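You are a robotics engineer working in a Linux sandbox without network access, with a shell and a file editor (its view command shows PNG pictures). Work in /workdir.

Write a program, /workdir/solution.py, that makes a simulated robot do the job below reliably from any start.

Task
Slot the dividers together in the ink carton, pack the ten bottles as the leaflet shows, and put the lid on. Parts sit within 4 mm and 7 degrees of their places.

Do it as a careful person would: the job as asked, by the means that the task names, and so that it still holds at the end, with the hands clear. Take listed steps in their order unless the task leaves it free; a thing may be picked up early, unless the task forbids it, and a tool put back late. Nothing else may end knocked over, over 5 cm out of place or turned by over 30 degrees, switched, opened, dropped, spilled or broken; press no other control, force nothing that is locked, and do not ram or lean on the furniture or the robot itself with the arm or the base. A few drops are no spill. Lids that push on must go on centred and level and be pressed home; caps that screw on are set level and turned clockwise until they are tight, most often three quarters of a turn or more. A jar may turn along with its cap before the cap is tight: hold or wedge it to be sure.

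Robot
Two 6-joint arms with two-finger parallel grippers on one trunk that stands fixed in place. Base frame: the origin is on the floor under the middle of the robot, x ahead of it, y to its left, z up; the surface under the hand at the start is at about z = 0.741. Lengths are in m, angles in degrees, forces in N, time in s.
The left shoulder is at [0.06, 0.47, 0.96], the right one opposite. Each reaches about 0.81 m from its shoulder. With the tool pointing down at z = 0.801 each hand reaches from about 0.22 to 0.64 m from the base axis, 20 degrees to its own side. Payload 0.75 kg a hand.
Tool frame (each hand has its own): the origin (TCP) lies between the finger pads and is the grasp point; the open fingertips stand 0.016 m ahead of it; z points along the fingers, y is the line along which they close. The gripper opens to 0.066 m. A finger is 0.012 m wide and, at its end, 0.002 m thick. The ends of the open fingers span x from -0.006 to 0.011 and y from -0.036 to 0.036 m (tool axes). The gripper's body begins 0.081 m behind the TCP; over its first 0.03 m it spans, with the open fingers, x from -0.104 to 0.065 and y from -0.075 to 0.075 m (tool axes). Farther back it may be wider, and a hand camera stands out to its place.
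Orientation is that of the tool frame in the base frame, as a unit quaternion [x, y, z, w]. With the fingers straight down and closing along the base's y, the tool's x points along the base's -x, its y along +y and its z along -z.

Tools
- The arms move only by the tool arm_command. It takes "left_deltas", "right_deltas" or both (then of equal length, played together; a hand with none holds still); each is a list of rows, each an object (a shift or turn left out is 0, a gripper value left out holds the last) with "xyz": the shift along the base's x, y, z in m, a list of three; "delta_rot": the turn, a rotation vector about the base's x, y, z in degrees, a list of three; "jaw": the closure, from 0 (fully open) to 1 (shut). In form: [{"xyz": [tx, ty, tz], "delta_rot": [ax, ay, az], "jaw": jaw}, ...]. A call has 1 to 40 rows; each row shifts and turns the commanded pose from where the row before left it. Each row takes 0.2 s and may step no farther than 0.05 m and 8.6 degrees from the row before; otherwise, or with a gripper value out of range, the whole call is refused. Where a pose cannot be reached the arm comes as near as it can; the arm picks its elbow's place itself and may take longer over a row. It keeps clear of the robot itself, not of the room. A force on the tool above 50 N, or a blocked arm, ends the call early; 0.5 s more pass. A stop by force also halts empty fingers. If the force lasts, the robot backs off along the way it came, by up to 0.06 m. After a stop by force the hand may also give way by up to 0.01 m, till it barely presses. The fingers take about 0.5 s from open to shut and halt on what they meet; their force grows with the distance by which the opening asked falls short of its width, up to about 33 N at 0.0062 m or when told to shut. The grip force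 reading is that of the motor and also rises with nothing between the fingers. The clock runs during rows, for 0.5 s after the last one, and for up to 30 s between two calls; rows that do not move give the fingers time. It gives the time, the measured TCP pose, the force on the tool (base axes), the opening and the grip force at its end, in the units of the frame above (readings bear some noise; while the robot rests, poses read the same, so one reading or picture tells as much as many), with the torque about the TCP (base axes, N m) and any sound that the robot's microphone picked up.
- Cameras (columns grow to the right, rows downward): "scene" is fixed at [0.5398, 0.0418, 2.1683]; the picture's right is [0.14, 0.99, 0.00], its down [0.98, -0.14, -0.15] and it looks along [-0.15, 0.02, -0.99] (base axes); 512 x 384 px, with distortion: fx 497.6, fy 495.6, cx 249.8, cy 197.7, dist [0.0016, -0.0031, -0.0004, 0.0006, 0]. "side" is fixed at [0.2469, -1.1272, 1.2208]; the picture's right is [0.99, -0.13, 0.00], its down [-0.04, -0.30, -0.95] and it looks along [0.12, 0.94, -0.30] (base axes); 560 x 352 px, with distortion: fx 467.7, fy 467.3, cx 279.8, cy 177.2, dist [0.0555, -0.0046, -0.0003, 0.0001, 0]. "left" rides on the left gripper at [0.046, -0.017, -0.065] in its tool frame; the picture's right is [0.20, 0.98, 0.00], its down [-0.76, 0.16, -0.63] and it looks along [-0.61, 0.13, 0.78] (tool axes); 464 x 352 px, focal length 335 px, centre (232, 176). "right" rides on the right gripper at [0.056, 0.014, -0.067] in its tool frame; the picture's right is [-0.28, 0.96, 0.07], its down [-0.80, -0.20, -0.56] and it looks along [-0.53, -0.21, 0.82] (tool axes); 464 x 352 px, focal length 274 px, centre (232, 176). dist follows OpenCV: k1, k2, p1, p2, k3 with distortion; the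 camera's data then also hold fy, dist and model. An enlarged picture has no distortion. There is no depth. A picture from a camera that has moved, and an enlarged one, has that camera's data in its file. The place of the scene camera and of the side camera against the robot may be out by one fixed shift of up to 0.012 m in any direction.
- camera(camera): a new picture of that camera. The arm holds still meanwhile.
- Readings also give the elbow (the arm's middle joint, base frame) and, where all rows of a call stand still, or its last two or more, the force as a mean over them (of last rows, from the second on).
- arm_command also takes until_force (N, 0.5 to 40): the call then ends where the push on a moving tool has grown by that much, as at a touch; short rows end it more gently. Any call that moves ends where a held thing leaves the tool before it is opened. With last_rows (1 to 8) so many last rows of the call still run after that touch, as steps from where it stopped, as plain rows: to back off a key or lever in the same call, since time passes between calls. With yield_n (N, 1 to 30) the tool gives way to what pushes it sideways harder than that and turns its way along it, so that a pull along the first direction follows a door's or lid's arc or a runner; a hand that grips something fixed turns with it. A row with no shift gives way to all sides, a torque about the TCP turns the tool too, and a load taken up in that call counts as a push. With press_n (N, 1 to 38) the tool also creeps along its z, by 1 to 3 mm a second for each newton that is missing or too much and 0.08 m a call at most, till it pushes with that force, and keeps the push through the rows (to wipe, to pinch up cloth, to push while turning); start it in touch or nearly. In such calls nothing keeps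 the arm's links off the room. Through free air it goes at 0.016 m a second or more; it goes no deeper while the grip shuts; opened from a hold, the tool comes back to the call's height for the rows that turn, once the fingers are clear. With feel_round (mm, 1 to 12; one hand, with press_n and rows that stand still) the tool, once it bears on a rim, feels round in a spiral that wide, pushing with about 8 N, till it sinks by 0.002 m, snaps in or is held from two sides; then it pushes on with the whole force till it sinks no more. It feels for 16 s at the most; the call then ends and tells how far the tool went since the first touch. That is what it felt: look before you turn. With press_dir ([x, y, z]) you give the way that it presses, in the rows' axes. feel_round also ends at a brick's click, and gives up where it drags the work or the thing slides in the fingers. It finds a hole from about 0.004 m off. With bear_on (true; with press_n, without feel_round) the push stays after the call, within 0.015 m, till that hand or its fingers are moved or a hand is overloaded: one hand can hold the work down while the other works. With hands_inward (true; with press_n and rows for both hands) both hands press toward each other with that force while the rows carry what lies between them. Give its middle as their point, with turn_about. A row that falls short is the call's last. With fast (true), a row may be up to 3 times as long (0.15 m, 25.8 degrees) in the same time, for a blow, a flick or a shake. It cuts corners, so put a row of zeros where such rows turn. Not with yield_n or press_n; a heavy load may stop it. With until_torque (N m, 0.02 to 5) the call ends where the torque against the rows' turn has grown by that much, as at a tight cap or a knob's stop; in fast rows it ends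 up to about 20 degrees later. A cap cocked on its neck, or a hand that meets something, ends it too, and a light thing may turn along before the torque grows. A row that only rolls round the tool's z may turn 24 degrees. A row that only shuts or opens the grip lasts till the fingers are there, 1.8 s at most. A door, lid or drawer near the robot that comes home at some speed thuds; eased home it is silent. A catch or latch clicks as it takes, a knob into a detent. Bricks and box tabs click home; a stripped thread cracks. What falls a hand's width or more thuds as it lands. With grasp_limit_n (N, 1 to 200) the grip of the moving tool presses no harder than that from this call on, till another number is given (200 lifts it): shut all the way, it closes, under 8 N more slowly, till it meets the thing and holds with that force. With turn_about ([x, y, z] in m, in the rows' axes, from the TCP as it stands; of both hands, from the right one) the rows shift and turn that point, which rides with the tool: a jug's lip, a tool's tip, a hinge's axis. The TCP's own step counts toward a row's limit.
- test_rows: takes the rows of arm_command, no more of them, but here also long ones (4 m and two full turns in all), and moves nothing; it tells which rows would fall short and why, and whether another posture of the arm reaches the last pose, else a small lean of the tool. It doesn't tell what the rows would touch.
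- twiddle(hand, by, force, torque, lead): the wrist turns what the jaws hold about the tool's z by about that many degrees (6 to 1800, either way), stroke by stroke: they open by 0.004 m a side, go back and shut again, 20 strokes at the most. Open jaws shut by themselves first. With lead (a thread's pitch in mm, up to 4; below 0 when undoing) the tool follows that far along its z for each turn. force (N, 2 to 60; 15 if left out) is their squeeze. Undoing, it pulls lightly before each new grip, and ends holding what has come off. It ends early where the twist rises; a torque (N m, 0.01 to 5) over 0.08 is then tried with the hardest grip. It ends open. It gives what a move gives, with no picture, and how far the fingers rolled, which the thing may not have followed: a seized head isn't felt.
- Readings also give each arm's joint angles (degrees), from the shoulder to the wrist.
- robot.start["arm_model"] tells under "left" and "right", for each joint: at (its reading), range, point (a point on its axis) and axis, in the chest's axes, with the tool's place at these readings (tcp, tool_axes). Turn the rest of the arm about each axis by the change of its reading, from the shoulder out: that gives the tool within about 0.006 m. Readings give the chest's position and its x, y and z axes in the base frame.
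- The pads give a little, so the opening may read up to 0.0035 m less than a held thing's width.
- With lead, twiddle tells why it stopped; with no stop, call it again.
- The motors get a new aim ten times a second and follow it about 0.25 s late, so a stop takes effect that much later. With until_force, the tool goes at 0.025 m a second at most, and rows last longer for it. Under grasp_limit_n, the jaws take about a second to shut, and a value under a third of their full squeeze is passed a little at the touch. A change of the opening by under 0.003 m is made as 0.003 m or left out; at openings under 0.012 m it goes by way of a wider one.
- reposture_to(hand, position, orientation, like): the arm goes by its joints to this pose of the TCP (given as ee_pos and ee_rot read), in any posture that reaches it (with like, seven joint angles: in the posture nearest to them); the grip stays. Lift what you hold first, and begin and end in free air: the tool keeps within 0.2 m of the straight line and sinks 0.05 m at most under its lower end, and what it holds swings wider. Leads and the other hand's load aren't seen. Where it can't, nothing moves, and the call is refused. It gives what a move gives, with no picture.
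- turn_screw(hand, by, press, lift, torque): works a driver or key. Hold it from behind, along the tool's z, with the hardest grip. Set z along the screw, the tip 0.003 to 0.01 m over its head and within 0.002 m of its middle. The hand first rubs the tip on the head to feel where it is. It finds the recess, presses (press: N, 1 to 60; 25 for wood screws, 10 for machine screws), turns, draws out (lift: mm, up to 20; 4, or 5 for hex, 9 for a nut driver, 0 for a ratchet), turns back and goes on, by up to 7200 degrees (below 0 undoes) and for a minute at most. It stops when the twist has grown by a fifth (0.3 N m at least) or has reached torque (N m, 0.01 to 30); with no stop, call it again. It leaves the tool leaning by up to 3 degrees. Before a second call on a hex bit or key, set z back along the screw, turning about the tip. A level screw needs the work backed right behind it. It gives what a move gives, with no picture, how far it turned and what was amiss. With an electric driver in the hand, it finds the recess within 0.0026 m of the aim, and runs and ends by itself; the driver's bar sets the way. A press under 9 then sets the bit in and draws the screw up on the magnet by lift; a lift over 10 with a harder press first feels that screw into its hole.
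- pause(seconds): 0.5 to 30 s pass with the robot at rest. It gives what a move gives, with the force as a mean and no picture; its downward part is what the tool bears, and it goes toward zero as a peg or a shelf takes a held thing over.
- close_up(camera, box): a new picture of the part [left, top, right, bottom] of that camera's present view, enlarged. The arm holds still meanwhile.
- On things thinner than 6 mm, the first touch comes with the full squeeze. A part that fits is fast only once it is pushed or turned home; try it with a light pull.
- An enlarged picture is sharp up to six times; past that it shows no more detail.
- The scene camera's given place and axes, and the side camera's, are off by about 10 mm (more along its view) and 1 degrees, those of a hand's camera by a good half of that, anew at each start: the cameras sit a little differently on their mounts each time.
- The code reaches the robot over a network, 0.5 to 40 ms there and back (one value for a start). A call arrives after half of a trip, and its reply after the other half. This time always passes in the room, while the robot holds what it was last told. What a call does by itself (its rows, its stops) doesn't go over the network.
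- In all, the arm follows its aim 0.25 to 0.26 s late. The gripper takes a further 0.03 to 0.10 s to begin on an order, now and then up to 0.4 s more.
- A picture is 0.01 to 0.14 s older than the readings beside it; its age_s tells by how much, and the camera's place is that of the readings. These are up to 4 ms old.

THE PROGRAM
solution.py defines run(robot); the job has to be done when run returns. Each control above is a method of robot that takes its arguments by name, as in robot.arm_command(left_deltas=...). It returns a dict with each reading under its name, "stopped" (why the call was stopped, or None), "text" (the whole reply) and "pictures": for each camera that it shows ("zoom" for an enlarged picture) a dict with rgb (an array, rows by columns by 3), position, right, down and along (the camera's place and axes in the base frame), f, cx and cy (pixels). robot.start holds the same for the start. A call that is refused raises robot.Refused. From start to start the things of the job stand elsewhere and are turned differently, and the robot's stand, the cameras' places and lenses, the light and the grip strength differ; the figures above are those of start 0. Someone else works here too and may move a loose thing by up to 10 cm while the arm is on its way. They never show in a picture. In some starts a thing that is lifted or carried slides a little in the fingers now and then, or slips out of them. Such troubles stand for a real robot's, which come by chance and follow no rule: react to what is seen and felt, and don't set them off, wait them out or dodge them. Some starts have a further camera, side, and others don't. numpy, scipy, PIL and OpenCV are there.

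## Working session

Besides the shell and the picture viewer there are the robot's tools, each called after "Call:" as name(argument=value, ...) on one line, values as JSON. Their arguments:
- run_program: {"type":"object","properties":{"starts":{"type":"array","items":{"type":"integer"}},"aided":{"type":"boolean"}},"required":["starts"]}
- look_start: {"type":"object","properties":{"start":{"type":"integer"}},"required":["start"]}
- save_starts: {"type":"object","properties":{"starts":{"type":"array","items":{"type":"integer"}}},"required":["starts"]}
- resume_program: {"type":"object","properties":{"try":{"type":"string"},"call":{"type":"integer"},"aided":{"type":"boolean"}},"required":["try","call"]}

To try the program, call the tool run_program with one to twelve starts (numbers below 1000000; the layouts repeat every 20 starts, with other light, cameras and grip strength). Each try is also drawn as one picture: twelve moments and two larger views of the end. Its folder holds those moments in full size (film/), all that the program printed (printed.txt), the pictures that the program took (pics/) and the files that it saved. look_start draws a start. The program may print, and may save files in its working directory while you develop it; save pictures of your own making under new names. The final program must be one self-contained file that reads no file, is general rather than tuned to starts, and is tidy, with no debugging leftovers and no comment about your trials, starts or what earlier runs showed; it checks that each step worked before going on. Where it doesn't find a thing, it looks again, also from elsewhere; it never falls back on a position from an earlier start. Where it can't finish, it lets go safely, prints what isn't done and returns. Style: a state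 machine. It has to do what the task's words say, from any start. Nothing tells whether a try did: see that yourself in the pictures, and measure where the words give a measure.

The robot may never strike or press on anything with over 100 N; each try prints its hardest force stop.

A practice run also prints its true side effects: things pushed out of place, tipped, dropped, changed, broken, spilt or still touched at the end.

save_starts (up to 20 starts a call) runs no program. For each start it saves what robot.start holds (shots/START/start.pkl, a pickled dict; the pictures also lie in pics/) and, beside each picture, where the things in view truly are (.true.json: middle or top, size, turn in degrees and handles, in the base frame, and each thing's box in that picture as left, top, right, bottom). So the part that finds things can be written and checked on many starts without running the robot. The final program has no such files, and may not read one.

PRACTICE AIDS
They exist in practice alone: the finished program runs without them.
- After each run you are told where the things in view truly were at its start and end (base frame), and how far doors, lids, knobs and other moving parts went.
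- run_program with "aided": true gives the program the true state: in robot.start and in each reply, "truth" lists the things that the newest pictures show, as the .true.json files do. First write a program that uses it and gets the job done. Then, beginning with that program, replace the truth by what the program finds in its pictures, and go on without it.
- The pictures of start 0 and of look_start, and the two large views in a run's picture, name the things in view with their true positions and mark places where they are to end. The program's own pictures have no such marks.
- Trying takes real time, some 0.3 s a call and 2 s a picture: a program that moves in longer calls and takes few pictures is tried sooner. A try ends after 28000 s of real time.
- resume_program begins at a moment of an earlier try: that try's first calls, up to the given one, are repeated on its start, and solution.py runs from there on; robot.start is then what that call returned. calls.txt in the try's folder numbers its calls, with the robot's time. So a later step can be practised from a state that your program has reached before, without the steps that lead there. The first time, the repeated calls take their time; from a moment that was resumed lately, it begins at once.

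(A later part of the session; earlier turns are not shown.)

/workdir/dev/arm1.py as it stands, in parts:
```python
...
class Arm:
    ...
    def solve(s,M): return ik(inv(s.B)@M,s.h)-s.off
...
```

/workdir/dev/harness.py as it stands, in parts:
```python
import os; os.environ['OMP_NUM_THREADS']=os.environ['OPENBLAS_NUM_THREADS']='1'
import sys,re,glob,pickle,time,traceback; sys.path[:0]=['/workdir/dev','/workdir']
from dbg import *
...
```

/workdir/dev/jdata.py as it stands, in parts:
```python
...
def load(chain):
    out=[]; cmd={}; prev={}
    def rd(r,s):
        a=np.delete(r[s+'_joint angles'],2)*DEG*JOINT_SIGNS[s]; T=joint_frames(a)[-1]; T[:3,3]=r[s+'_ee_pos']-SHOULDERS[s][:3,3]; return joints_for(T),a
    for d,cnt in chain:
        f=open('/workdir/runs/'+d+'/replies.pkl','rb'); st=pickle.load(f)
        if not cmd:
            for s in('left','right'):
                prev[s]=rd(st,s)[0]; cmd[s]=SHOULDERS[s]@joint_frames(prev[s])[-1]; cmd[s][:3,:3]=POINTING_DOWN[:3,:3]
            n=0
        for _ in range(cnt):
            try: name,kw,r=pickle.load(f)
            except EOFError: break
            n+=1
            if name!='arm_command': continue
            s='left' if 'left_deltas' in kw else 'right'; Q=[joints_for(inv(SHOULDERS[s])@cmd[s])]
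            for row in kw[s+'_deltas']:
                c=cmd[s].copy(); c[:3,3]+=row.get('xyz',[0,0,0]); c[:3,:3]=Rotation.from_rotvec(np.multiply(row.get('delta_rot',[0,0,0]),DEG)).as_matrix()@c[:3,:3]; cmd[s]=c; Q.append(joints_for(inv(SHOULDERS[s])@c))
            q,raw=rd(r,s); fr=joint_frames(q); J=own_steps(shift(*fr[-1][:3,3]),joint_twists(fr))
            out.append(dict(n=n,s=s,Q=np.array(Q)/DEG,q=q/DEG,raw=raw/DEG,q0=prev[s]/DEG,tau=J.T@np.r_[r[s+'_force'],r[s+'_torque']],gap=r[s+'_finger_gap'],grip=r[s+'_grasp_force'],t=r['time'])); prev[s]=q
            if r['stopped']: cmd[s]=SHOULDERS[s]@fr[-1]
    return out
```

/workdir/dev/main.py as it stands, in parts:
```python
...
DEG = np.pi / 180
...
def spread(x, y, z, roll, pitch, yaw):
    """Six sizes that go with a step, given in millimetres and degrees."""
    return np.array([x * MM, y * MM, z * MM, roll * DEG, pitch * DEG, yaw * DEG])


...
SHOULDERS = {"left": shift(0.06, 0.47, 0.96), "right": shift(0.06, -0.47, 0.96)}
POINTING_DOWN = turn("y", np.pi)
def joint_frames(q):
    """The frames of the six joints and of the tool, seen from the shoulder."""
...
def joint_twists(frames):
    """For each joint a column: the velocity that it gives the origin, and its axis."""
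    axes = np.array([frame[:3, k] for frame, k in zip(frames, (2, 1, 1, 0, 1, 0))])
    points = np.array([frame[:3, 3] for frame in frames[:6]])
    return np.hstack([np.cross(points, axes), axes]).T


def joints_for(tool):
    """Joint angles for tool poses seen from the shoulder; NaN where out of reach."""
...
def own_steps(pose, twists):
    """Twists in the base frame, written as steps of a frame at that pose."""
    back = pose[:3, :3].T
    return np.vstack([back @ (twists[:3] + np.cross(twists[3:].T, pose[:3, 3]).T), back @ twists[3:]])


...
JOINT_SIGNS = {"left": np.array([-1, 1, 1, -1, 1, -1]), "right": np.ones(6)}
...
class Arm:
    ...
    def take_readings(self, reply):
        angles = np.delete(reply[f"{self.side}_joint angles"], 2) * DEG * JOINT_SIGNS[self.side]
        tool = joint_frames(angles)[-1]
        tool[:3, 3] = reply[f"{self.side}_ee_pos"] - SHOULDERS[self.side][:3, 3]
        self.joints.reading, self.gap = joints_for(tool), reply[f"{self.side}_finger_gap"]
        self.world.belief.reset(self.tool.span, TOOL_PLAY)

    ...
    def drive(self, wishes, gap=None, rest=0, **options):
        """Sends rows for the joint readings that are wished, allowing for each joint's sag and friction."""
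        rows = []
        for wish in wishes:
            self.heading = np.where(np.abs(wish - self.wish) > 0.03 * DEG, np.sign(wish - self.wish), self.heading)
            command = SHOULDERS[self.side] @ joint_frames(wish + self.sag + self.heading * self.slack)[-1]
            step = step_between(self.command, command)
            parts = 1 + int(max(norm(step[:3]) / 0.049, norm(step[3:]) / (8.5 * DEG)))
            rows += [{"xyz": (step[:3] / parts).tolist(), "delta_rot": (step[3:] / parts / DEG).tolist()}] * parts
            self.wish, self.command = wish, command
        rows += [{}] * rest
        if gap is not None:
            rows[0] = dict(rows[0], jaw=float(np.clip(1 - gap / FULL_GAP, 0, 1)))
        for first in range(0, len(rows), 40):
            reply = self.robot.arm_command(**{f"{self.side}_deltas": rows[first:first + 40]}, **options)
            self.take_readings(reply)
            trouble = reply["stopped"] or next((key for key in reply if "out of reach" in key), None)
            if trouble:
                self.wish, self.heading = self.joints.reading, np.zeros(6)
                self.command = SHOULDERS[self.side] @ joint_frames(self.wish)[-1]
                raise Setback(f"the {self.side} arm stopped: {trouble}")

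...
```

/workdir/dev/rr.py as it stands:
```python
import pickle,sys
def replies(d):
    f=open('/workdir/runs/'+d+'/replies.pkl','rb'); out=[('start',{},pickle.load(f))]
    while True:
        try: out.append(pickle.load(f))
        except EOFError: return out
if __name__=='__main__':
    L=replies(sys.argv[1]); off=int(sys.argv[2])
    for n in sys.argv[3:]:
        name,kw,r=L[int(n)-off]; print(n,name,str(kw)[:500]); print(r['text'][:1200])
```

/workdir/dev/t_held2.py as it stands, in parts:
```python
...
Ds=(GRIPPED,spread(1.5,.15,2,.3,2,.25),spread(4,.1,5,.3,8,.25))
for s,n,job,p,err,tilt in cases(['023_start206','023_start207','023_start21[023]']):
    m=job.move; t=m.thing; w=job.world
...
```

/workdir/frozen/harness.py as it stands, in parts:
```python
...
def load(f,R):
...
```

```bash
cd /workdir && grep -E "mv [0-9]+ l" runs/026_start204/log.txt | awk '{n=$2; if (n>=200 && n<=400 && (n%6==0 || (n>=224 && n<=250))) print}' | sed -E 's/ +mv //; s/off \[[^]]*\] //; s/gap.*//' | cut -c1-100
```

```text
204 l [375.7 20.5 788.7] lead [0.2 0.6 -1 -0.4 0 0.5] -+++-- 
210 l [376.8 17.4 802.8] lead [0.1 0.8 -1.3 0.2 -0.3 0] -+-+-- 
222 l [377.7 21.4 789] lead [0.2 0.9 -1.1 -0.4 0.1 0.6] -+++-- 
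224 l [377.8 21.3 789.5] lead [0.2 0.9 -1 -0.4 0.1 0.5] -+++-- 
226 l [380.8 14.8 815.8] lead [0.1 -0.2 -0.1 -0.1 -0.3 -0.1] 000000 
227 l [385.1 10.2 849.5] lead [0 -2.2 0.3 0 -0.2 0.1] 0--0+0 
228 l [386.4 9.8 890.3] lead [-0.1 -3.1 2.1 0.1 -1.2 -0.1] 0--0+0 
230 l [218.5 668.7 1036.9] lead [0.3 -0.6 2 1.4 -2.3 -0.3] +-+0++ 
240 l [359.8 469.1 858.9] lead [0.6 1 2.5 -1.1 -4.6 2.1] -++--+ 
242 l [367.3 461.6 836.1] lead [0.7 1 2.7 -1.8 -5.3 2.7] -++--+ 
243 l [366.8 457.6 818.1] lead [0.6 1.5 2.3 -1.8 -5 2.7] -++--+ 
244 l [364.9 455.6 795] lead [0.4 1.4 2.2 -2.4 -5.3 3] -++--+ 
245 l [367.4 452.1 790.9] lead [0.8 1.6 2.1 -2.8 -5 3.7] -++--+ 
246 l [367.2 451.7 790.8] lead [0.8 1.6 2.2 -2.8 -5.1 3.9] -++--+ 
247 l [370.5 451 814.4] lead [0.8 -0.6 2 -2.3 -4.7 3.4] ---++- 
249 l [373 447.5 895.5] lead [1.3 -1.5 2.2 -1.3 -4 2.6] +--++- 
250 l [421 67.6 873.6] lead [-0.7 0 1.3 1.7 -2.7 -1.5] -+-++- 
252 l [418.3 58.2 878.5] lead [-0.8 -0.1 1.6 2.1 -2.5 -1.9] -+-++- 
258 l [416.8 60.8 838.2] lead [-0.8 -0.1 3 2.3 -3.5 -2.3] -+++-- 
264 l [415 61.7 791.2] lead [-0.7 0.4 2.2 2.1 -3.1 -2.1] -+++-- 
282 l [336.8 456.6 814.5] lead [0.9 0 1.5 -2.5 -4.7 3.6] ---++- 
288 l [307.4 0.7 860.5] lead [-0.6 0.3 2.2 2 -2.8 -2] ++++-- 
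294 l [307.1 -1.6 819.2] lead [-0.8 0.7 1.7 2.3 -2.4 -2.2] -+++-- 
300 l [306.3 -0.6 805.8] lead [-0.6 0.8 1.6 2.2 -2.3 -2.3] +++--+ 
306 l [302.7 11.8 859.8] lead [-0.8 -1.9 2 2.3 -2.5 -2.3] +-+-++ 
312 l [305.8 467.6 816.4] lead [0.9 2.3 2.4 -3.2 -5.8 4.4] -++--+ 
318 l [300.1 461.1 788.5] lead [1.1 2.8 1.8 -4.2 -5.4 5.7] ++++++ 
324 l [343.2 18.1 870.8] lead [-1 -2.2 2.4 2.4 -2.8 -2.3] --++-- 
330 l [343.3 20.1 842.8] lead [-0.8 0.3 2 2.1 -2.9 -2.1] -+++-- 
336 l [342.6 20.7 807.1] lead [-0.6 0.7 1.5 2.3 -2.7 -2.3] +++--+ 
342 l [342.5 20.8 784.7] lead [-0.7 0.8 1.6 2.4 -3.1 -2.4] +++--+ 
348 l [264.6 422.9 835.5] lead [0.9 4.1 0.6 0.4 -3.1 -0.1] +++--+ 
354 l [271.4 428.2 818.1] lead [1 2.3 0.1 0.6 -3 -0.1] ----++ 
372 l [379.2 40.6 873.9] lead [-1 -2.4 3 2.2 -3.5 -2.5] --++-- 
378 l [378 42.6 844] lead [-0.9 0.7 1.6 2.2 -2.4 -2] -+++-+ 
384 l [378.9 41.8 815.4] lead [-0.8 0.8 1.7 2.3 -2.9 -2.5] ++++-+ 
390 l [375.3 43.9 819.9] lead [-0.8 -2 2.2 2.3 -2.8 -2.4] --++++ 
396 l [325.9 105.1 838.3] lead [-1 1 1 2.8 -3.2 -3.2] -+-+-- 
```

```bash
cd /workdir && grep -h CALIBRATE runs/024_start204/log.txt runs/023_start205/log.txt runs/019_start102/log.txt runs/020_start102/log.txt; f(){ grep -E "mv [0-9]+ $2" runs/$1/log.txt | awk -v a=$3 -v b=$4 '{n=$2; if (n>=a && n<=b) print}' | sed -E 's/ +mv //; s/off \[[^]]*\] //; s/gap.*//' | cut -c1-100; }; f 023_start205 r 878 905; echo; f 020_start102 l 359 385; grep -n "class ToolFrame" -A32 src/10_base.py
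```

```text
41 t117 CALIBRATE>seek L 212.1 [0.5 0 0 -0.5 1.2 -0.6] [-0.3 -0.1 0.2 2.5 -1.1 -2.4]
42 t120 CALIBRATE>seek L 219.9 [0.2 -0.1 0.3 -1.9 0.7 0] [0.2 0 0.2 -1.7 -1.6 1.6]
43 t122 CALIBRATE>choose L 223.5 [0 -0.4 0 2.2 2.2 -2.6] [1.1 -0.2 -0.1 -0.7 -0.6 2.4]
43 t123 CALIBRATE>seek L 223.4 [0 -0.4 0 2.2 2.2 -2.5] [1.1 -0.2 -0.1 -0.7 -0.6 2.4]
878 r [520.9 -198.4 811.3] lead [0 1.2 -1.8 -0.5 0.8 0.8] -+++-- 
879 r [520.8 -198.4 811.2] lead [0 1.2 -1.9 -0.5 0.8 0.7] -+++-- 
880 r [521.8 -199 834.7] lead [0.1 -1.5 -2.1 -0.7 0.9 0.8] ---++- 
882 r [526.9 -197.7 921.1] lead [0.1 0 -0.5 0 0.2 0.4] 000000 
883 r [224 -685.4 1051.7] lead [-0.5 -0.8 2 0 -1 -0.2] --+0+- 
905 r [354.1 -491.1 974.2] lead [-0.2 -0.1 1.2 0.3 -1.5 -0.5] +-++-+ 

359 l [320.9 248.7 825.8] lead [-0.2 1.6 0.1 0.9 -1.4 -1.4] ++++-- 
360 l [320.9 248.7 825.6] lead [-0.2 1.5 0.1 0.9 -1.4 -1.2] ++++-- 
361 l [323.4 247.6 855] lead [-0.2 -1.1 -0.1 0.8 -1.5 -1] +--++- 
363 l [329.3 246.8 939.3] lead [0 0.1 -0.3 0 -0.3 0.1] 000000 
364 l [224.9 684 1038] lead [0.7 -0.6 0.5 -0.1 0.2 0.4] +-0-+0 
375 l [356.6 491.1 983.7] lead [0.4 -0.7 0.4 -0.2 -0.1 0.7] --+--+ 
377 l [208.9 395.7 1011.4] lead [0.1 -0.3 0.8 0 0.1 0.3] --+-++ 
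379 l [245.5 190.2 997.6] lead [-0.4 0.7 -0.9 0.1 0 -0.3] -+-+-+ 
381 l [401.4 242.5 959.3] lead [0.2 0.5 0.1 0.2 0.1 -0.1] +++--- 
383 l [584.7 266 953.5] lead [0.2 0.2 -0.9 0 0.7 -0.1] ++-++- 
385 l [224.1 677.3 1030.9] lead [1.3 -0.3 -0.1 -0.3 0.7 0.9] +-+-+- 
220:class ToolFrame:
221-    """A hand's true pose: the joint readings, each with an unknown offset, from the shoulder."""
222-
223-    OFFSETS = np.array([0.8, 0.5, 0.5, 3.0, 3.0, 2.0]) * DEG
224-
225-    def __init__(self, belief, shoulder):
226-        self.belief, self.shoulder = belief, shoulder
227-        self.span = belief.add(self.OFFSETS)
228-        self.reading = np.zeros(6)
229-
230-    def frames_at(self, reading):
231-        shoulder = self.shoulder.pose
232-        return [shoulder @ frame for frame in joint_frames(reading + self.belief.mean[self.span])]
233-
234-    def reading_for(self, pose):
235-        return joints_for(inv(self.shoulder.pose) @ pose) - self.belief.mean[self.span]
236-
237-    @property
238-    def pose(self):
239-        return self.frames_at(self.reading)[-1]
240-
241-    def linearise(self):
242-        twists, frames = self.shoulder.linearise()[1], self.frames_at(self.reading)
243-        twists[:, self.span] = joint_twists(frames)
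244-        return frames[-1], twists
245-
246-
247-def own_steps(pose, twists):
248-    """Twists in the base frame, written as steps of a frame at that pose."""
249-    back = pose[:3, :3].T
250-    return np.vstack([back @ (twists[:3] + np.cross(twists[3:].T, pose[:3, 3]).T), back @ twists[3:]])
251-
252-
```

```bash
cd /workdir/dev && cat > /tmp/a.py <<'E'
import sys; sys.path.insert(0,'/workdir/dev')
from rr import *
import numpy as np
from scipy.spatial.transform import Rotation as Ro
np.set_printoptions(precision=1,suppress=True)
d,side,a,b,st=sys.argv[1],sys.argv[2],int(sys.argv[3]),int(sys.argv[4]),int(sys.argv[5])
L=replies(d); p=np.array(L[a][2][side+'_ee_pos']); R=Ro.from_quat(L[a][2][side+'_ee_rot']); c=0
for i in range(a+1,b):
    n,k,r=L[i]
    if side+'_deltas' in k:
        for row in k[side+'_deltas']:
            p=p+row.get('xyz',0); R=Ro.from_rotvec(row.get('delta_rot',[0,0,0]),degrees=True)*R
        M=Ro.from_quat(r[side+'_ee_rot']); c+=1
        if c<8 or c%st==0: print(i,(p-r[side+'_ee_pos'])*1000,'tool',(M.inv()*R).as_rotvec(degrees=True),np.delete(r[side+'_joint angles'],2),[x for x in r if not x.startswith(('left_','right','chest','time','text','pict','truth','stopped','left j'))])
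E
python3 /tmp/a.py 026_start204 left 97 240 9; echo; python3 /tmp/a.py 024_start204 left 0 260 12 | tail -14
```

```text
98 [ 1.3 -1.2  2.1] tool [ 0.7  0.1 -0.2] [56.4 49.9 58.1 -0.6 69.4 85.6] []
99 [ 1.9 -2.6 20.3] tool [ 2.1 -0.1 -0.2] [56.2 48.1 54.9 -0.4 73.3 85.7] []
100 [-1.1  0.5 19.5] tool [ 2.1 -0.1 -0.2] [56.1 46.4 50.4 -0.3 79.6 85.6] []
102 [-5.1  3.  -7.8] tool [-1.5 -0.7 -0.4] [-52.3 -22.4 116.9   0.6  83.5  -2.4] []
112 [ -2.7   2.  -14.4] tool [-1.3  0.1  0.3] [  -3.5    4.1  127.6    9.5   51.7 -108.7] []
114 [ -3.2   2.2 -14.8] tool [-1.9  0.2  0.1] [  -2.9    7.6  128.8   12.3   45.6 -111.2] []
115 [ -3.4   2.9 -15. ] tool [-1.5  0.3  0. ] [  -2.3   10.   130.3   13.9   41.  -112.5] []
117 [ -3.3   3.  -14.2] tool [-1.7  0.1  0. ] [  -1.1   14.7  131.    15.3   35.6 -113.3] []
129 [ -3.3   1.5 -12.3] tool [-1.8 -0.6 -0.3] [ 49.8  38.6  74.7   1.3  56.3 -11.4] []
138 [ -2.3   1.9 -12. ] tool [-1.6 -0.5 -0. ] [ 50.1  43.5  77.4   1.2  48.4 -11.2] []
153 [ -3.    3.8 -14.9] tool [-1.4  0.3 -0. ] [  -2.8   11.1  137.9   17.    33.1 -116.7] []
165 [ -3.3   2.1 -12.9] tool [-1.6 -0.1  0.1] [64.1 37.8 79.3 -1.3 51.4  4.8] []
175 [ -1.8   2.6 -13.9] tool [-1.3 -0.4 -0.4] [64.  41.8 81.  -1.1 45.8  3.8] []
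186 [  1.7   2.  -14.8] tool [-2.1  0.4  0. ] [  -4.1    7.6  143.9   17.4   30.9 -118.7] []
197 [ -2.9   1.7 -12.9] tool [-1.7 -0.2  0.1] [59.4 34.6 78.4  0.  55.3 -1.6] []
207 [ -1.1   2.1 -13.2] tool [-1.6 -0.3 -0.2] [59.2 38.6 80.6  0.3 49.  -2.2] []
216 [ 0.3 -1.   7.3] tool [-1.6 -2.1 -0.2] [59.  32.3 83.3  0.6 52.2 -2.5] []
228 [ 1.8  2.1 -7. ] tool [ 0.2  0.6 -0.6] [ 23.4 -18.2 142.  -12.9  56.6 111.2] []

23 [ 0.8  1.6 -2.5] tool [-2.   1.5 -0.2] [  24.1   -8.2  132.2  -15.2   60.2 -105.6] []
67 [ 1.7 -0.4 -5.8] tool [-1.1  0.6  0. ] [ 37.7  51.3  55.7  -0.5  71.7 -60.7] []
81 [ 5.4 -8.3 19.6] tool [2.4 0.4 0.1] [57.  40.9 76.  -1.8 63.1 86.4] []
95 [ 8.1 -1.5  5.2] tool [-3.5  0.5  0.1] [  8.7   7.7 121.6  -0.5  49.4 -89.8] []
110 [ 3.1 -0.  -5.3] tool [-0.4  0.6 -0.2] [ 56.6  44.8  58.9  -1.1  75.1 101.9] []
125 [ 5.6 -4.7 19.9] tool [1.8 0.5 0.1] [56.7 48.2 60.1 -1.2 70.6 85.3] []
139 [ 5.7 -6.  16.4] tool [ 2.   0.6 -0.3] [56.9 50.5 62.3 -2.  65.4 85.5] []
154 [ 6.5 -6.9 20.2] tool [2.  0.5 0. ] [57.  50.4 62.6 -2.7 64.6 86.1] []
169 [-0.5 -1.3 -3.7] tool [-0.9 -0.2 -0. ] [-53.2 -21.3 114.9   0.1  83.2  -2.7] []
195 [ 2.1  0.8 -5.3] tool [-0.8  0.5  0.1] [ 49.3  37.4  76.    2.1  55.7 -14.6] []
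213 [  1.8   0.1 -10.3] tool [-0.7  0.7 -0.2] [  -4.8    2.1  137.    13.4   43.  -114.6] []
228 [ 3.5 -0.5 -3.7] tool [-0.8 -0.2 -0.1] [63.7 35.7 79.7 -1.  54.1  1.4] []
240 [ 0.4 -0.1 -7.8] tool [-0.8  0.6  0. ] [63.6 40.7 83.  -0.8 44.3  1.3] []
255 [ 3.8 -4.  -0.9] tool [-1.  -0.5 -0.1] [58.4 33.5 77.3  0.4 59.  -5. ] []
```

```bash
cd /workdir/dev && cat > t_sag.py <<'E'
from dbg import *
from rr import *
import re,os
from scipy.spatial.transform import Rotation as Ro
np.set_printoptions(precision=1,suppress=True)
def data(d,off=0):
    L=replies(d); out={}
    H={(int(m[1]),m[2]):np.array(['-0+'.index(c)-1 for c in m[3]]) for m in re.finditer(r'mv (\d+) (\w) .*\] ([-0+]{6}) gap',open('/workdir/runs/%s/log.txt'%d).read())}
    for side in('left','right'):
        r=L[0][2]; p=np.array(r[side+'_ee_pos']); R=Ro.from_matrix(POINTING_DOWN[:3,:3]); seq=[]; ok=off==0
        for i,(n,k,r) in enumerate(L[:1300]):
            if side+'_deltas' not in k: continue
            for row in k[side+'_deltas']: p=p+row.get('xyz',0); R=Ro.from_rotvec(row.get('delta_rot',[0,0,0]),degrees=True)*R
            if r['stopped']: p=np.array(r[side+'_ee_pos']); R=Ro.from_quat(r[side+'_ee_rot']); seq.append(None); ok=True; continue
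            if (i+off,side[0]) not in H or not ok: continue
            T=joint_frames(np.delete(r[side+'_joint angles'],2)*DEG*JOINT_SIGNS[side])[-1]; T[:3,3]=r[side+'_ee_pos']-SHOULDERS[side][:3,3]
            C=np.eye(4); C[:3,:3]=R.as_matrix(); C[:3,3]=p-SHOULDERS[side][:3,3]
            seq.append((C,joints_for(T),H[i+off,side[0]],r[side+'_ee_pos'][2]>.885 or r[side+'_grasp_force']<2))
        out[side]=seq
    return out
if not os.path.exists('/tmp/sag.pkl'):
    D={d:data(d) for d in ['024_start204','024_start206','023_start205','023_start207','023_start210','023_start212','023_start213']}; D['026']=data('026_start204',128); pickle.dump(D,open('/tmp/sag.pkl','wb'))
D=pickle.load(open('/tmp/sag.pkl','rb'))
SL=np.array([0.09,1.25,0.33,0.08,0.22,0.09])*DEG
def jac(q):
    fr=joint_frames(q); T=fr[-1]; J=own_steps(T,joint_twists(fr)); J[:3]=T[:3,:3]@J[:3]; return J
if __name__=='__main__':
  for d in D:
    for side,seq in D[d].items():
        segs=[[]]
        for s in seq: segs.append([]) if s is None else segs[-1].append(s)
        for seg in segs:
            A=[];b=[]
            for (C0,q0,h0,f0),(C,q,h,f) in zip(seg,seg[1:]):
                if f and abs(q-q0)[1]>1*DEG and np.sign(q-q0)[1]==h[1]:
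                    A.append(np.hstack([np.linalg.inv(jac(q)),np.eye(6),np.diag(h)])); b.append(joints_for(C)-q)
            if len(A)<15: continue
            A=np.vstack(A); b=np.concatenate(b); x=np.linalg.solve(A.T@A+1e-3*np.eye(18),A.T@b)
            print(d[-3:],side[0],len(b)//6,'E',x[:6]/spread(1,1,1,1,1,1),'sag',x[6:12]/DEG,'slack',(x[12:]/DEG),'res',(b-A@x).reshape(-1,6).std(0)/DEG)
E
python3 t_sag.py | sed -E 's/ +/ /g'
```

```text
204 l 84 E [ 1.5 2.1 -10.4 -0.3 0.4 -0.1] sag [-0.2 -1.4 -0.4 -0. 0.3 -0.1] slack [0.1 1.1 0.4 0.1 0.2 0.1] res [0.2 0.4 0.3 0.2 0.3 0.4]
204 r 96 E [-0.9 -2.1 -9.8 0.3 0.1 0.2] sag [ 0.1 -1.3 -0.6 -0. 0.2 0.2] slack [0.1 1.2 0.5 0.1 0.3 0.2] res [0.1 0.4 0.4 0.2 0.3 0.2]
206 l 73 E [ 0.5 -0.5 -9.5 -0.6 0.3 0. ] sag [ 0. -1.1 -0.4 0. -0.2 0. ] slack [0.1 1.1 0.4 0.1 0.3 0.1] res [0.2 0.5 0.6 0.3 0.4 0.3]
206 r 102 E [ 1. 0.2 -6.5 0.1 0.4 0.1] sag [ 0. -1.3 -0.6 0.2 -0. 0.1] slack [0.1 1.3 0.6 0.2 0.3 0.2] res [0.2 0.4 0.4 0.2 0.3 0.3]
205 l 98 E [ -0.8 0.6 -11.2 -0.5 0.2 0. ] sag [-0.1 -1.1 -0.7 -0. 0.3 0. ] slack [0.2 1.1 0.4 0. 0.3 0.2] res [0.1 0.5 0.3 0.2 0.3 0.3]
205 r 229 E [ 2.1 -0.9 -9.2 0.6 0.4 0.2] sag [ 0.2 -1.5 -0.6 0.1 0.2 0.2] slack [0.1 1.2 0.4 0.1 0.2 0.2] res [0.1 0.2 0.4 0.2 0.4 0.2]
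205 r 114 E [ -1.1 -3.1 -12. 0.1 1.4 0. ] sag [ 0.2 -1.6 -0.2 0.2 -0. 0. ] slack [0.1 1.3 0.4 0.1 0.2 0.2] res [0.1 0.3 0.3 0.2 0.3 0.2]
207 l 89 E [ 1.7 1.1 -10.4 -0.5 0.5 -0.2] sag [-0.2 -1.4 -0.5 0. 0.3 -0.2] slack [0.2 1.1 0.4 0.1 0.2 0.1] res [0.2 0.4 0.4 0.2 0.3 0.3]
207 r 92 E [ 0.9 -0.7 -8.8 0.2 0.4 0.2] sag [ 0.1 -1.3 -0.6 0.1 0.1 0.2] slack [0.2 1. 0.5 0.1 0.3 0.1] res [0.1 0.4 0.4 0.2 0.3 0.3]
210 l 99 E [-0.6 0.6 -7.1 -0.4 0.2 -0.1] sag [-0.1 -1.3 -0.5 -0.1 0.2 -0.1] slack [0.1 1. 0.5 0.1 0.4 0.1] res [0.2 0.4 0.4 0.2 0.3 0.4]
210 r 80 E [ -0.2 -1.2 -10.6 0.6 0.1 0. ] sag [-0. -1.2 -0.6 0.1 0. 0. ] slack [0.2 1.2 0.5 0.1 0.2 0.1] res [0.2 0.4 0.4 0.2 0.3 0.3]
212 l 66 E [ 0.2 -0.2 -10.6 -0.3 0.4 -0.1] sag [-0.1 -1.3 -0.6 0. 0.4 -0.1] slack [0.1 0.9 0.4 0.1 0.3 0.2] res [0.2 0.4 0.3 0.2 0.3 0.3]
212 r 119 E [ 0.7 -3.6 -8.7 0.6 0.2 0.1] sag [ 0.1 -1.4 -0.4 -0. 0.1 0.1] slack [0.1 1.2 0.4 0.1 0.3 0.2] res [0.2 0.4 0.4 0.2 0.3 0.3]
213 l 66 E [ -0.6 1.4 -11.2 -0.4 0.4 -0.1] sag [-0.1 -1.1 -0.6 0. 0.2 -0.1] slack [0.1 1. 0.5 0.1 0.3 0.2] res [0.2 0.4 0.2 0.2 0.3 0.3]
213 r 117 E [-0.7 -1.4 -5.8 0.1 0.3 0.1] sag [ 0.1 -1.2 -0.5 -0.1 0.1 0.1] slack [0.1 1.1 0.4 0.2 0.2 0.2] res [0.2 0.4 0.3 0.2 0.3 0.3]
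026 l 48 E [ -3.7 5.1 -18.4 -1.6 0.2 -0.2] sag [-0.2 -1.1 -0.9 -0.1 0.7 -0.2] slack [0.1 1.1 0.4 0.1 0.2 0.1] res [0.2 0.5 0.3 0.2 0.3 0.3]
```

```bash
cd /workdir/dev && cat > /tmp/b.py <<'E'
import sys; sys.path.insert(0,'/workdir/dev')
from t_sag import *
NOM=np.array([0,-1.3,-.5,0,.2,0])*DEG; SL2=np.array([.12,1.15,.43,.1,.25,.14])*DEG
def run(mode,tau=1e9,SLK=SL,kf=False):
    big=[];small=[];post=[]
    for d in D:
        for side,seq in D[d].items():
            E=np.zeros(6) if mode=='old' else np.array([0,0,-.0095,0,0,0]); nom=np.array([0,-.5,0,0,0,0])*DEG if mode=='old' else NOM; res=np.zeros(6); q0=None; stopped=False; h0=np.zeros(6)
            S=np.array([.17,.42,.38,.2,.3,.3])*DEG
            P=np.diag(np.r_[spread(1.5,1.5,2,.5,.3,.2),S]**2)
            for s in seq:
                if s is None: stopped='new'; continue
                C,q,h,f=s
                if stopped=='new':
                    stopped=True
                    if mode=='old': E=np.zeros(6)
                    else: E=-jac(q)@nom; P=np.diag(np.r_[spread(5,5,12,1,1,.5),S]**2)
                if q0 is None: q0=q+1
                dq=abs(q-q0); rho=np.exp(-dq.max()/(tau*DEG)); res=res*rho
                F=np.r_[np.ones(6),np.full(6,rho)]; P=P*np.outer(F,F)+np.diag(np.r_[np.zeros(6),S**2*(1-rho**2)+(.15*DEG)**2])
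                Ji=np.linalg.inv(jac(q)); miss=joints_for(C)-q-Ji@E-nom-res-h*SLK
                if f:
                    fol=(q-q0)[1]*h[1]>.3*DEG
                    e=(jac(q)@miss)[:3]*1000
                    if fol: (post if stopped and dq.max()>15*DEG else big if dq.max()>15*DEG else small).append(e)
                    miss[1]*=fol or miss[1]*h[1]>0
                    if kf:
                        H=np.hstack([Ji,np.eye(6)]); K=P@H.T@np.linalg.inv(H@P@H.T); x=K@miss; E=E+x[:6]; res=res+x[6:]; P=P-K@H@P
                    else: res=res+miss
                q0=q
    print(mode,tau,kf,*['%s rms %s max %.0f'%(n,np.sqrt(np.mean(np.square(v),0)),np.abs(v).max()) for n,v in(('long',big),('short',small),('post',post))])
run('old'); run('new'); run('new',SLK=SL2)
for tau in (100,40,15,5): run('new',tau,SL2); run('new',tau,SL2,True)
E
python3 /tmp/b.py
```

```text
old 1000000000.0 False long rms [3.  2.6 7.7] max 21 short rms [1.2 1.  2. ] max 24 post rms [4.5 4.4 8.6] max 28
new 1000000000.0 False long rms [2.2 2.2 6.3] max 21 short rms [1.  1.  2.1] max 22 post rms [1.7 2.1 5.7] max 18
new 1000000000.0 False long rms [2.1 2.  5.1] max 17 short rms [1.  1.  2.3] max 23 post rms [1.9 2.  4.7] max 14
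new 100 False long rms [1.5 1.6 3.7] max 11 short rms [1.  1.  2.2] max 12 post rms [1.4 1.4 4. ] max 8
new 100 True long rms [1.3 1.6 3.6] max 10 short rms [0.9 0.9 2.1] max 12 post rms [1.6 1.8 4. ] max 9
new 40 False long rms [1.3 1.6 3.5] max 12 short rms [0.9 0.9 2.2] max 12 post rms [1.2 1.2 3.9] max 7
new 40 True long rms [1.2 1.5 3.3] max 10 short rms [0.9 0.9 2.1] max 13 post rms [1.4 1.5 3.8] max 6
new 15 False long rms [1.3 1.8 3.7] max 13 short rms [0.9 1.  2.4] max 15 post rms [1.2 1.3 4.1] max 7
new 15 True long rms [1.2 1.5 3.3] max 10 short rms [0.9 0.9 2.2] max 13 post rms [1.4 1.5 3.7] max 7
new 5 False long rms [1.4 1.8 3.8] max 13 short rms [1.  1.1 2.9] max 17 post rms [1.2 1.4 4.2] max 8
new 5 True long rms [1.2 1.5 3.4] max 11 short rms [0.9 1.  2.5] max 15 post rms [1.3 1.5 3.8] max 7
```

```bash
cd /workdir/dev && cat > /tmp/c.py <<'E'
import sys; sys.path.insert(0,'/workdir/dev')
from t_sag import *
np.set_printoptions(precision=2)
allv=[]
for d in D:
    for side,seq in D[d].items():
        v=[]
        for a,b in zip(seq,seq[1:]):
            if a is None or b is None: continue
            (C0,q0,h0,f0),(C,q,h,f)=a,b
            if h[1]*h0[1]<0 and .5*DEG<(q-q0)[1]*h[1] and abs(q-q0).max()<8*DEG:
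                l=(joints_for(C)-q)[1]/DEG; l0=(joints_for(C0)-q0)[1]/DEG
                v.append((norm(C[:2,3]),(l-l0)/2*h[1],(l+l0)/2))
        v=np.array(v); allv.append(v); print(d,side,len(v),np.median(v,0),v[:,1].std().round(2))
v=np.vstack(allv)
for lo in np.arange(.15,.65,.1):
    m=(v[:,0]>lo)&(v[:,0]<lo+.1); print(round(lo,2),m.sum(),np.percentile(v[m,1],[10,50,90]) if m.any() else '')
E
python3 /tmp/c.py
```

```text
024_start204 left 25 [ 0.47  1.2  -0.34] 0.18
024_start204 right 29 [ 0.51  1.32 -0.9 ] 0.13
024_start206 left 22 [0.45 1.26 0.04] 0.16
024_start206 right 32 [ 0.54  1.24 -0.69] 0.24
023_start205 left 28 [0.48 1.21 0.01] 0.22
023_start205 right 137 [ 0.52  1.3  -0.36] 0.09
023_start207 left 25 [ 0.44  1.23 -0.12] 0.22
023_start207 right 28 [ 0.51  1.14 -0.38] 0.16
023_start210 left 30 [ 0.5   1.17 -0.62] 0.17
023_start210 right 28 [ 0.55  1.32 -0.75] 0.14
023_start212 left 17 [0.46 1.11 0.04] 0.2
023_start212 right 39 [ 0.49  1.31 -0.95] 0.18
023_start213 left 14 [0.35 1.1  0.06] 0.18
023_start213 right 35 [ 0.48  1.18 -0.91] 0.16
026 left 18 [ 0.5  1.3 -0.2] 0.2
numpy/_core/fromnumeric.py:3860: RuntimeWarning: Mean of empty slice.
  return _methods._mean(a, axis=axis, dtype=dtype,
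numpy/_core/_methods.py:144: RuntimeWarning: invalid value encountered in scalar divide
  ret = ret.dtype.type(ret / rcount)
Traceback (most recent call last):
  File "/tmp/c.py", line 14, in <module>
    v=np.array(v); allv.append(v); print(d,side,len(v),np.median(v,0),v[:,1].std().round(2))
                                                                      ~^^^^^
IndexError: too many indices for array: array is 1-dimensional, but 2 were indexed
```

```bash
cd /workdir/dev && sed -i 's/v=np.array(v); allv.append(v); print.*/v=np.array(v).reshape(-1,3); allv.append(v)/' /tmp/c.py && python3 /tmp/c.py
```

```text
0.15 13 [0.84 0.99 1.14]
0.25 56 [0.88 1.04 1.2 ]
0.35 60 [0.97 1.14 1.26]
0.45 293 [1.14 1.29 1.43]
0.55 81 [1.19 1.37 1.56]
```

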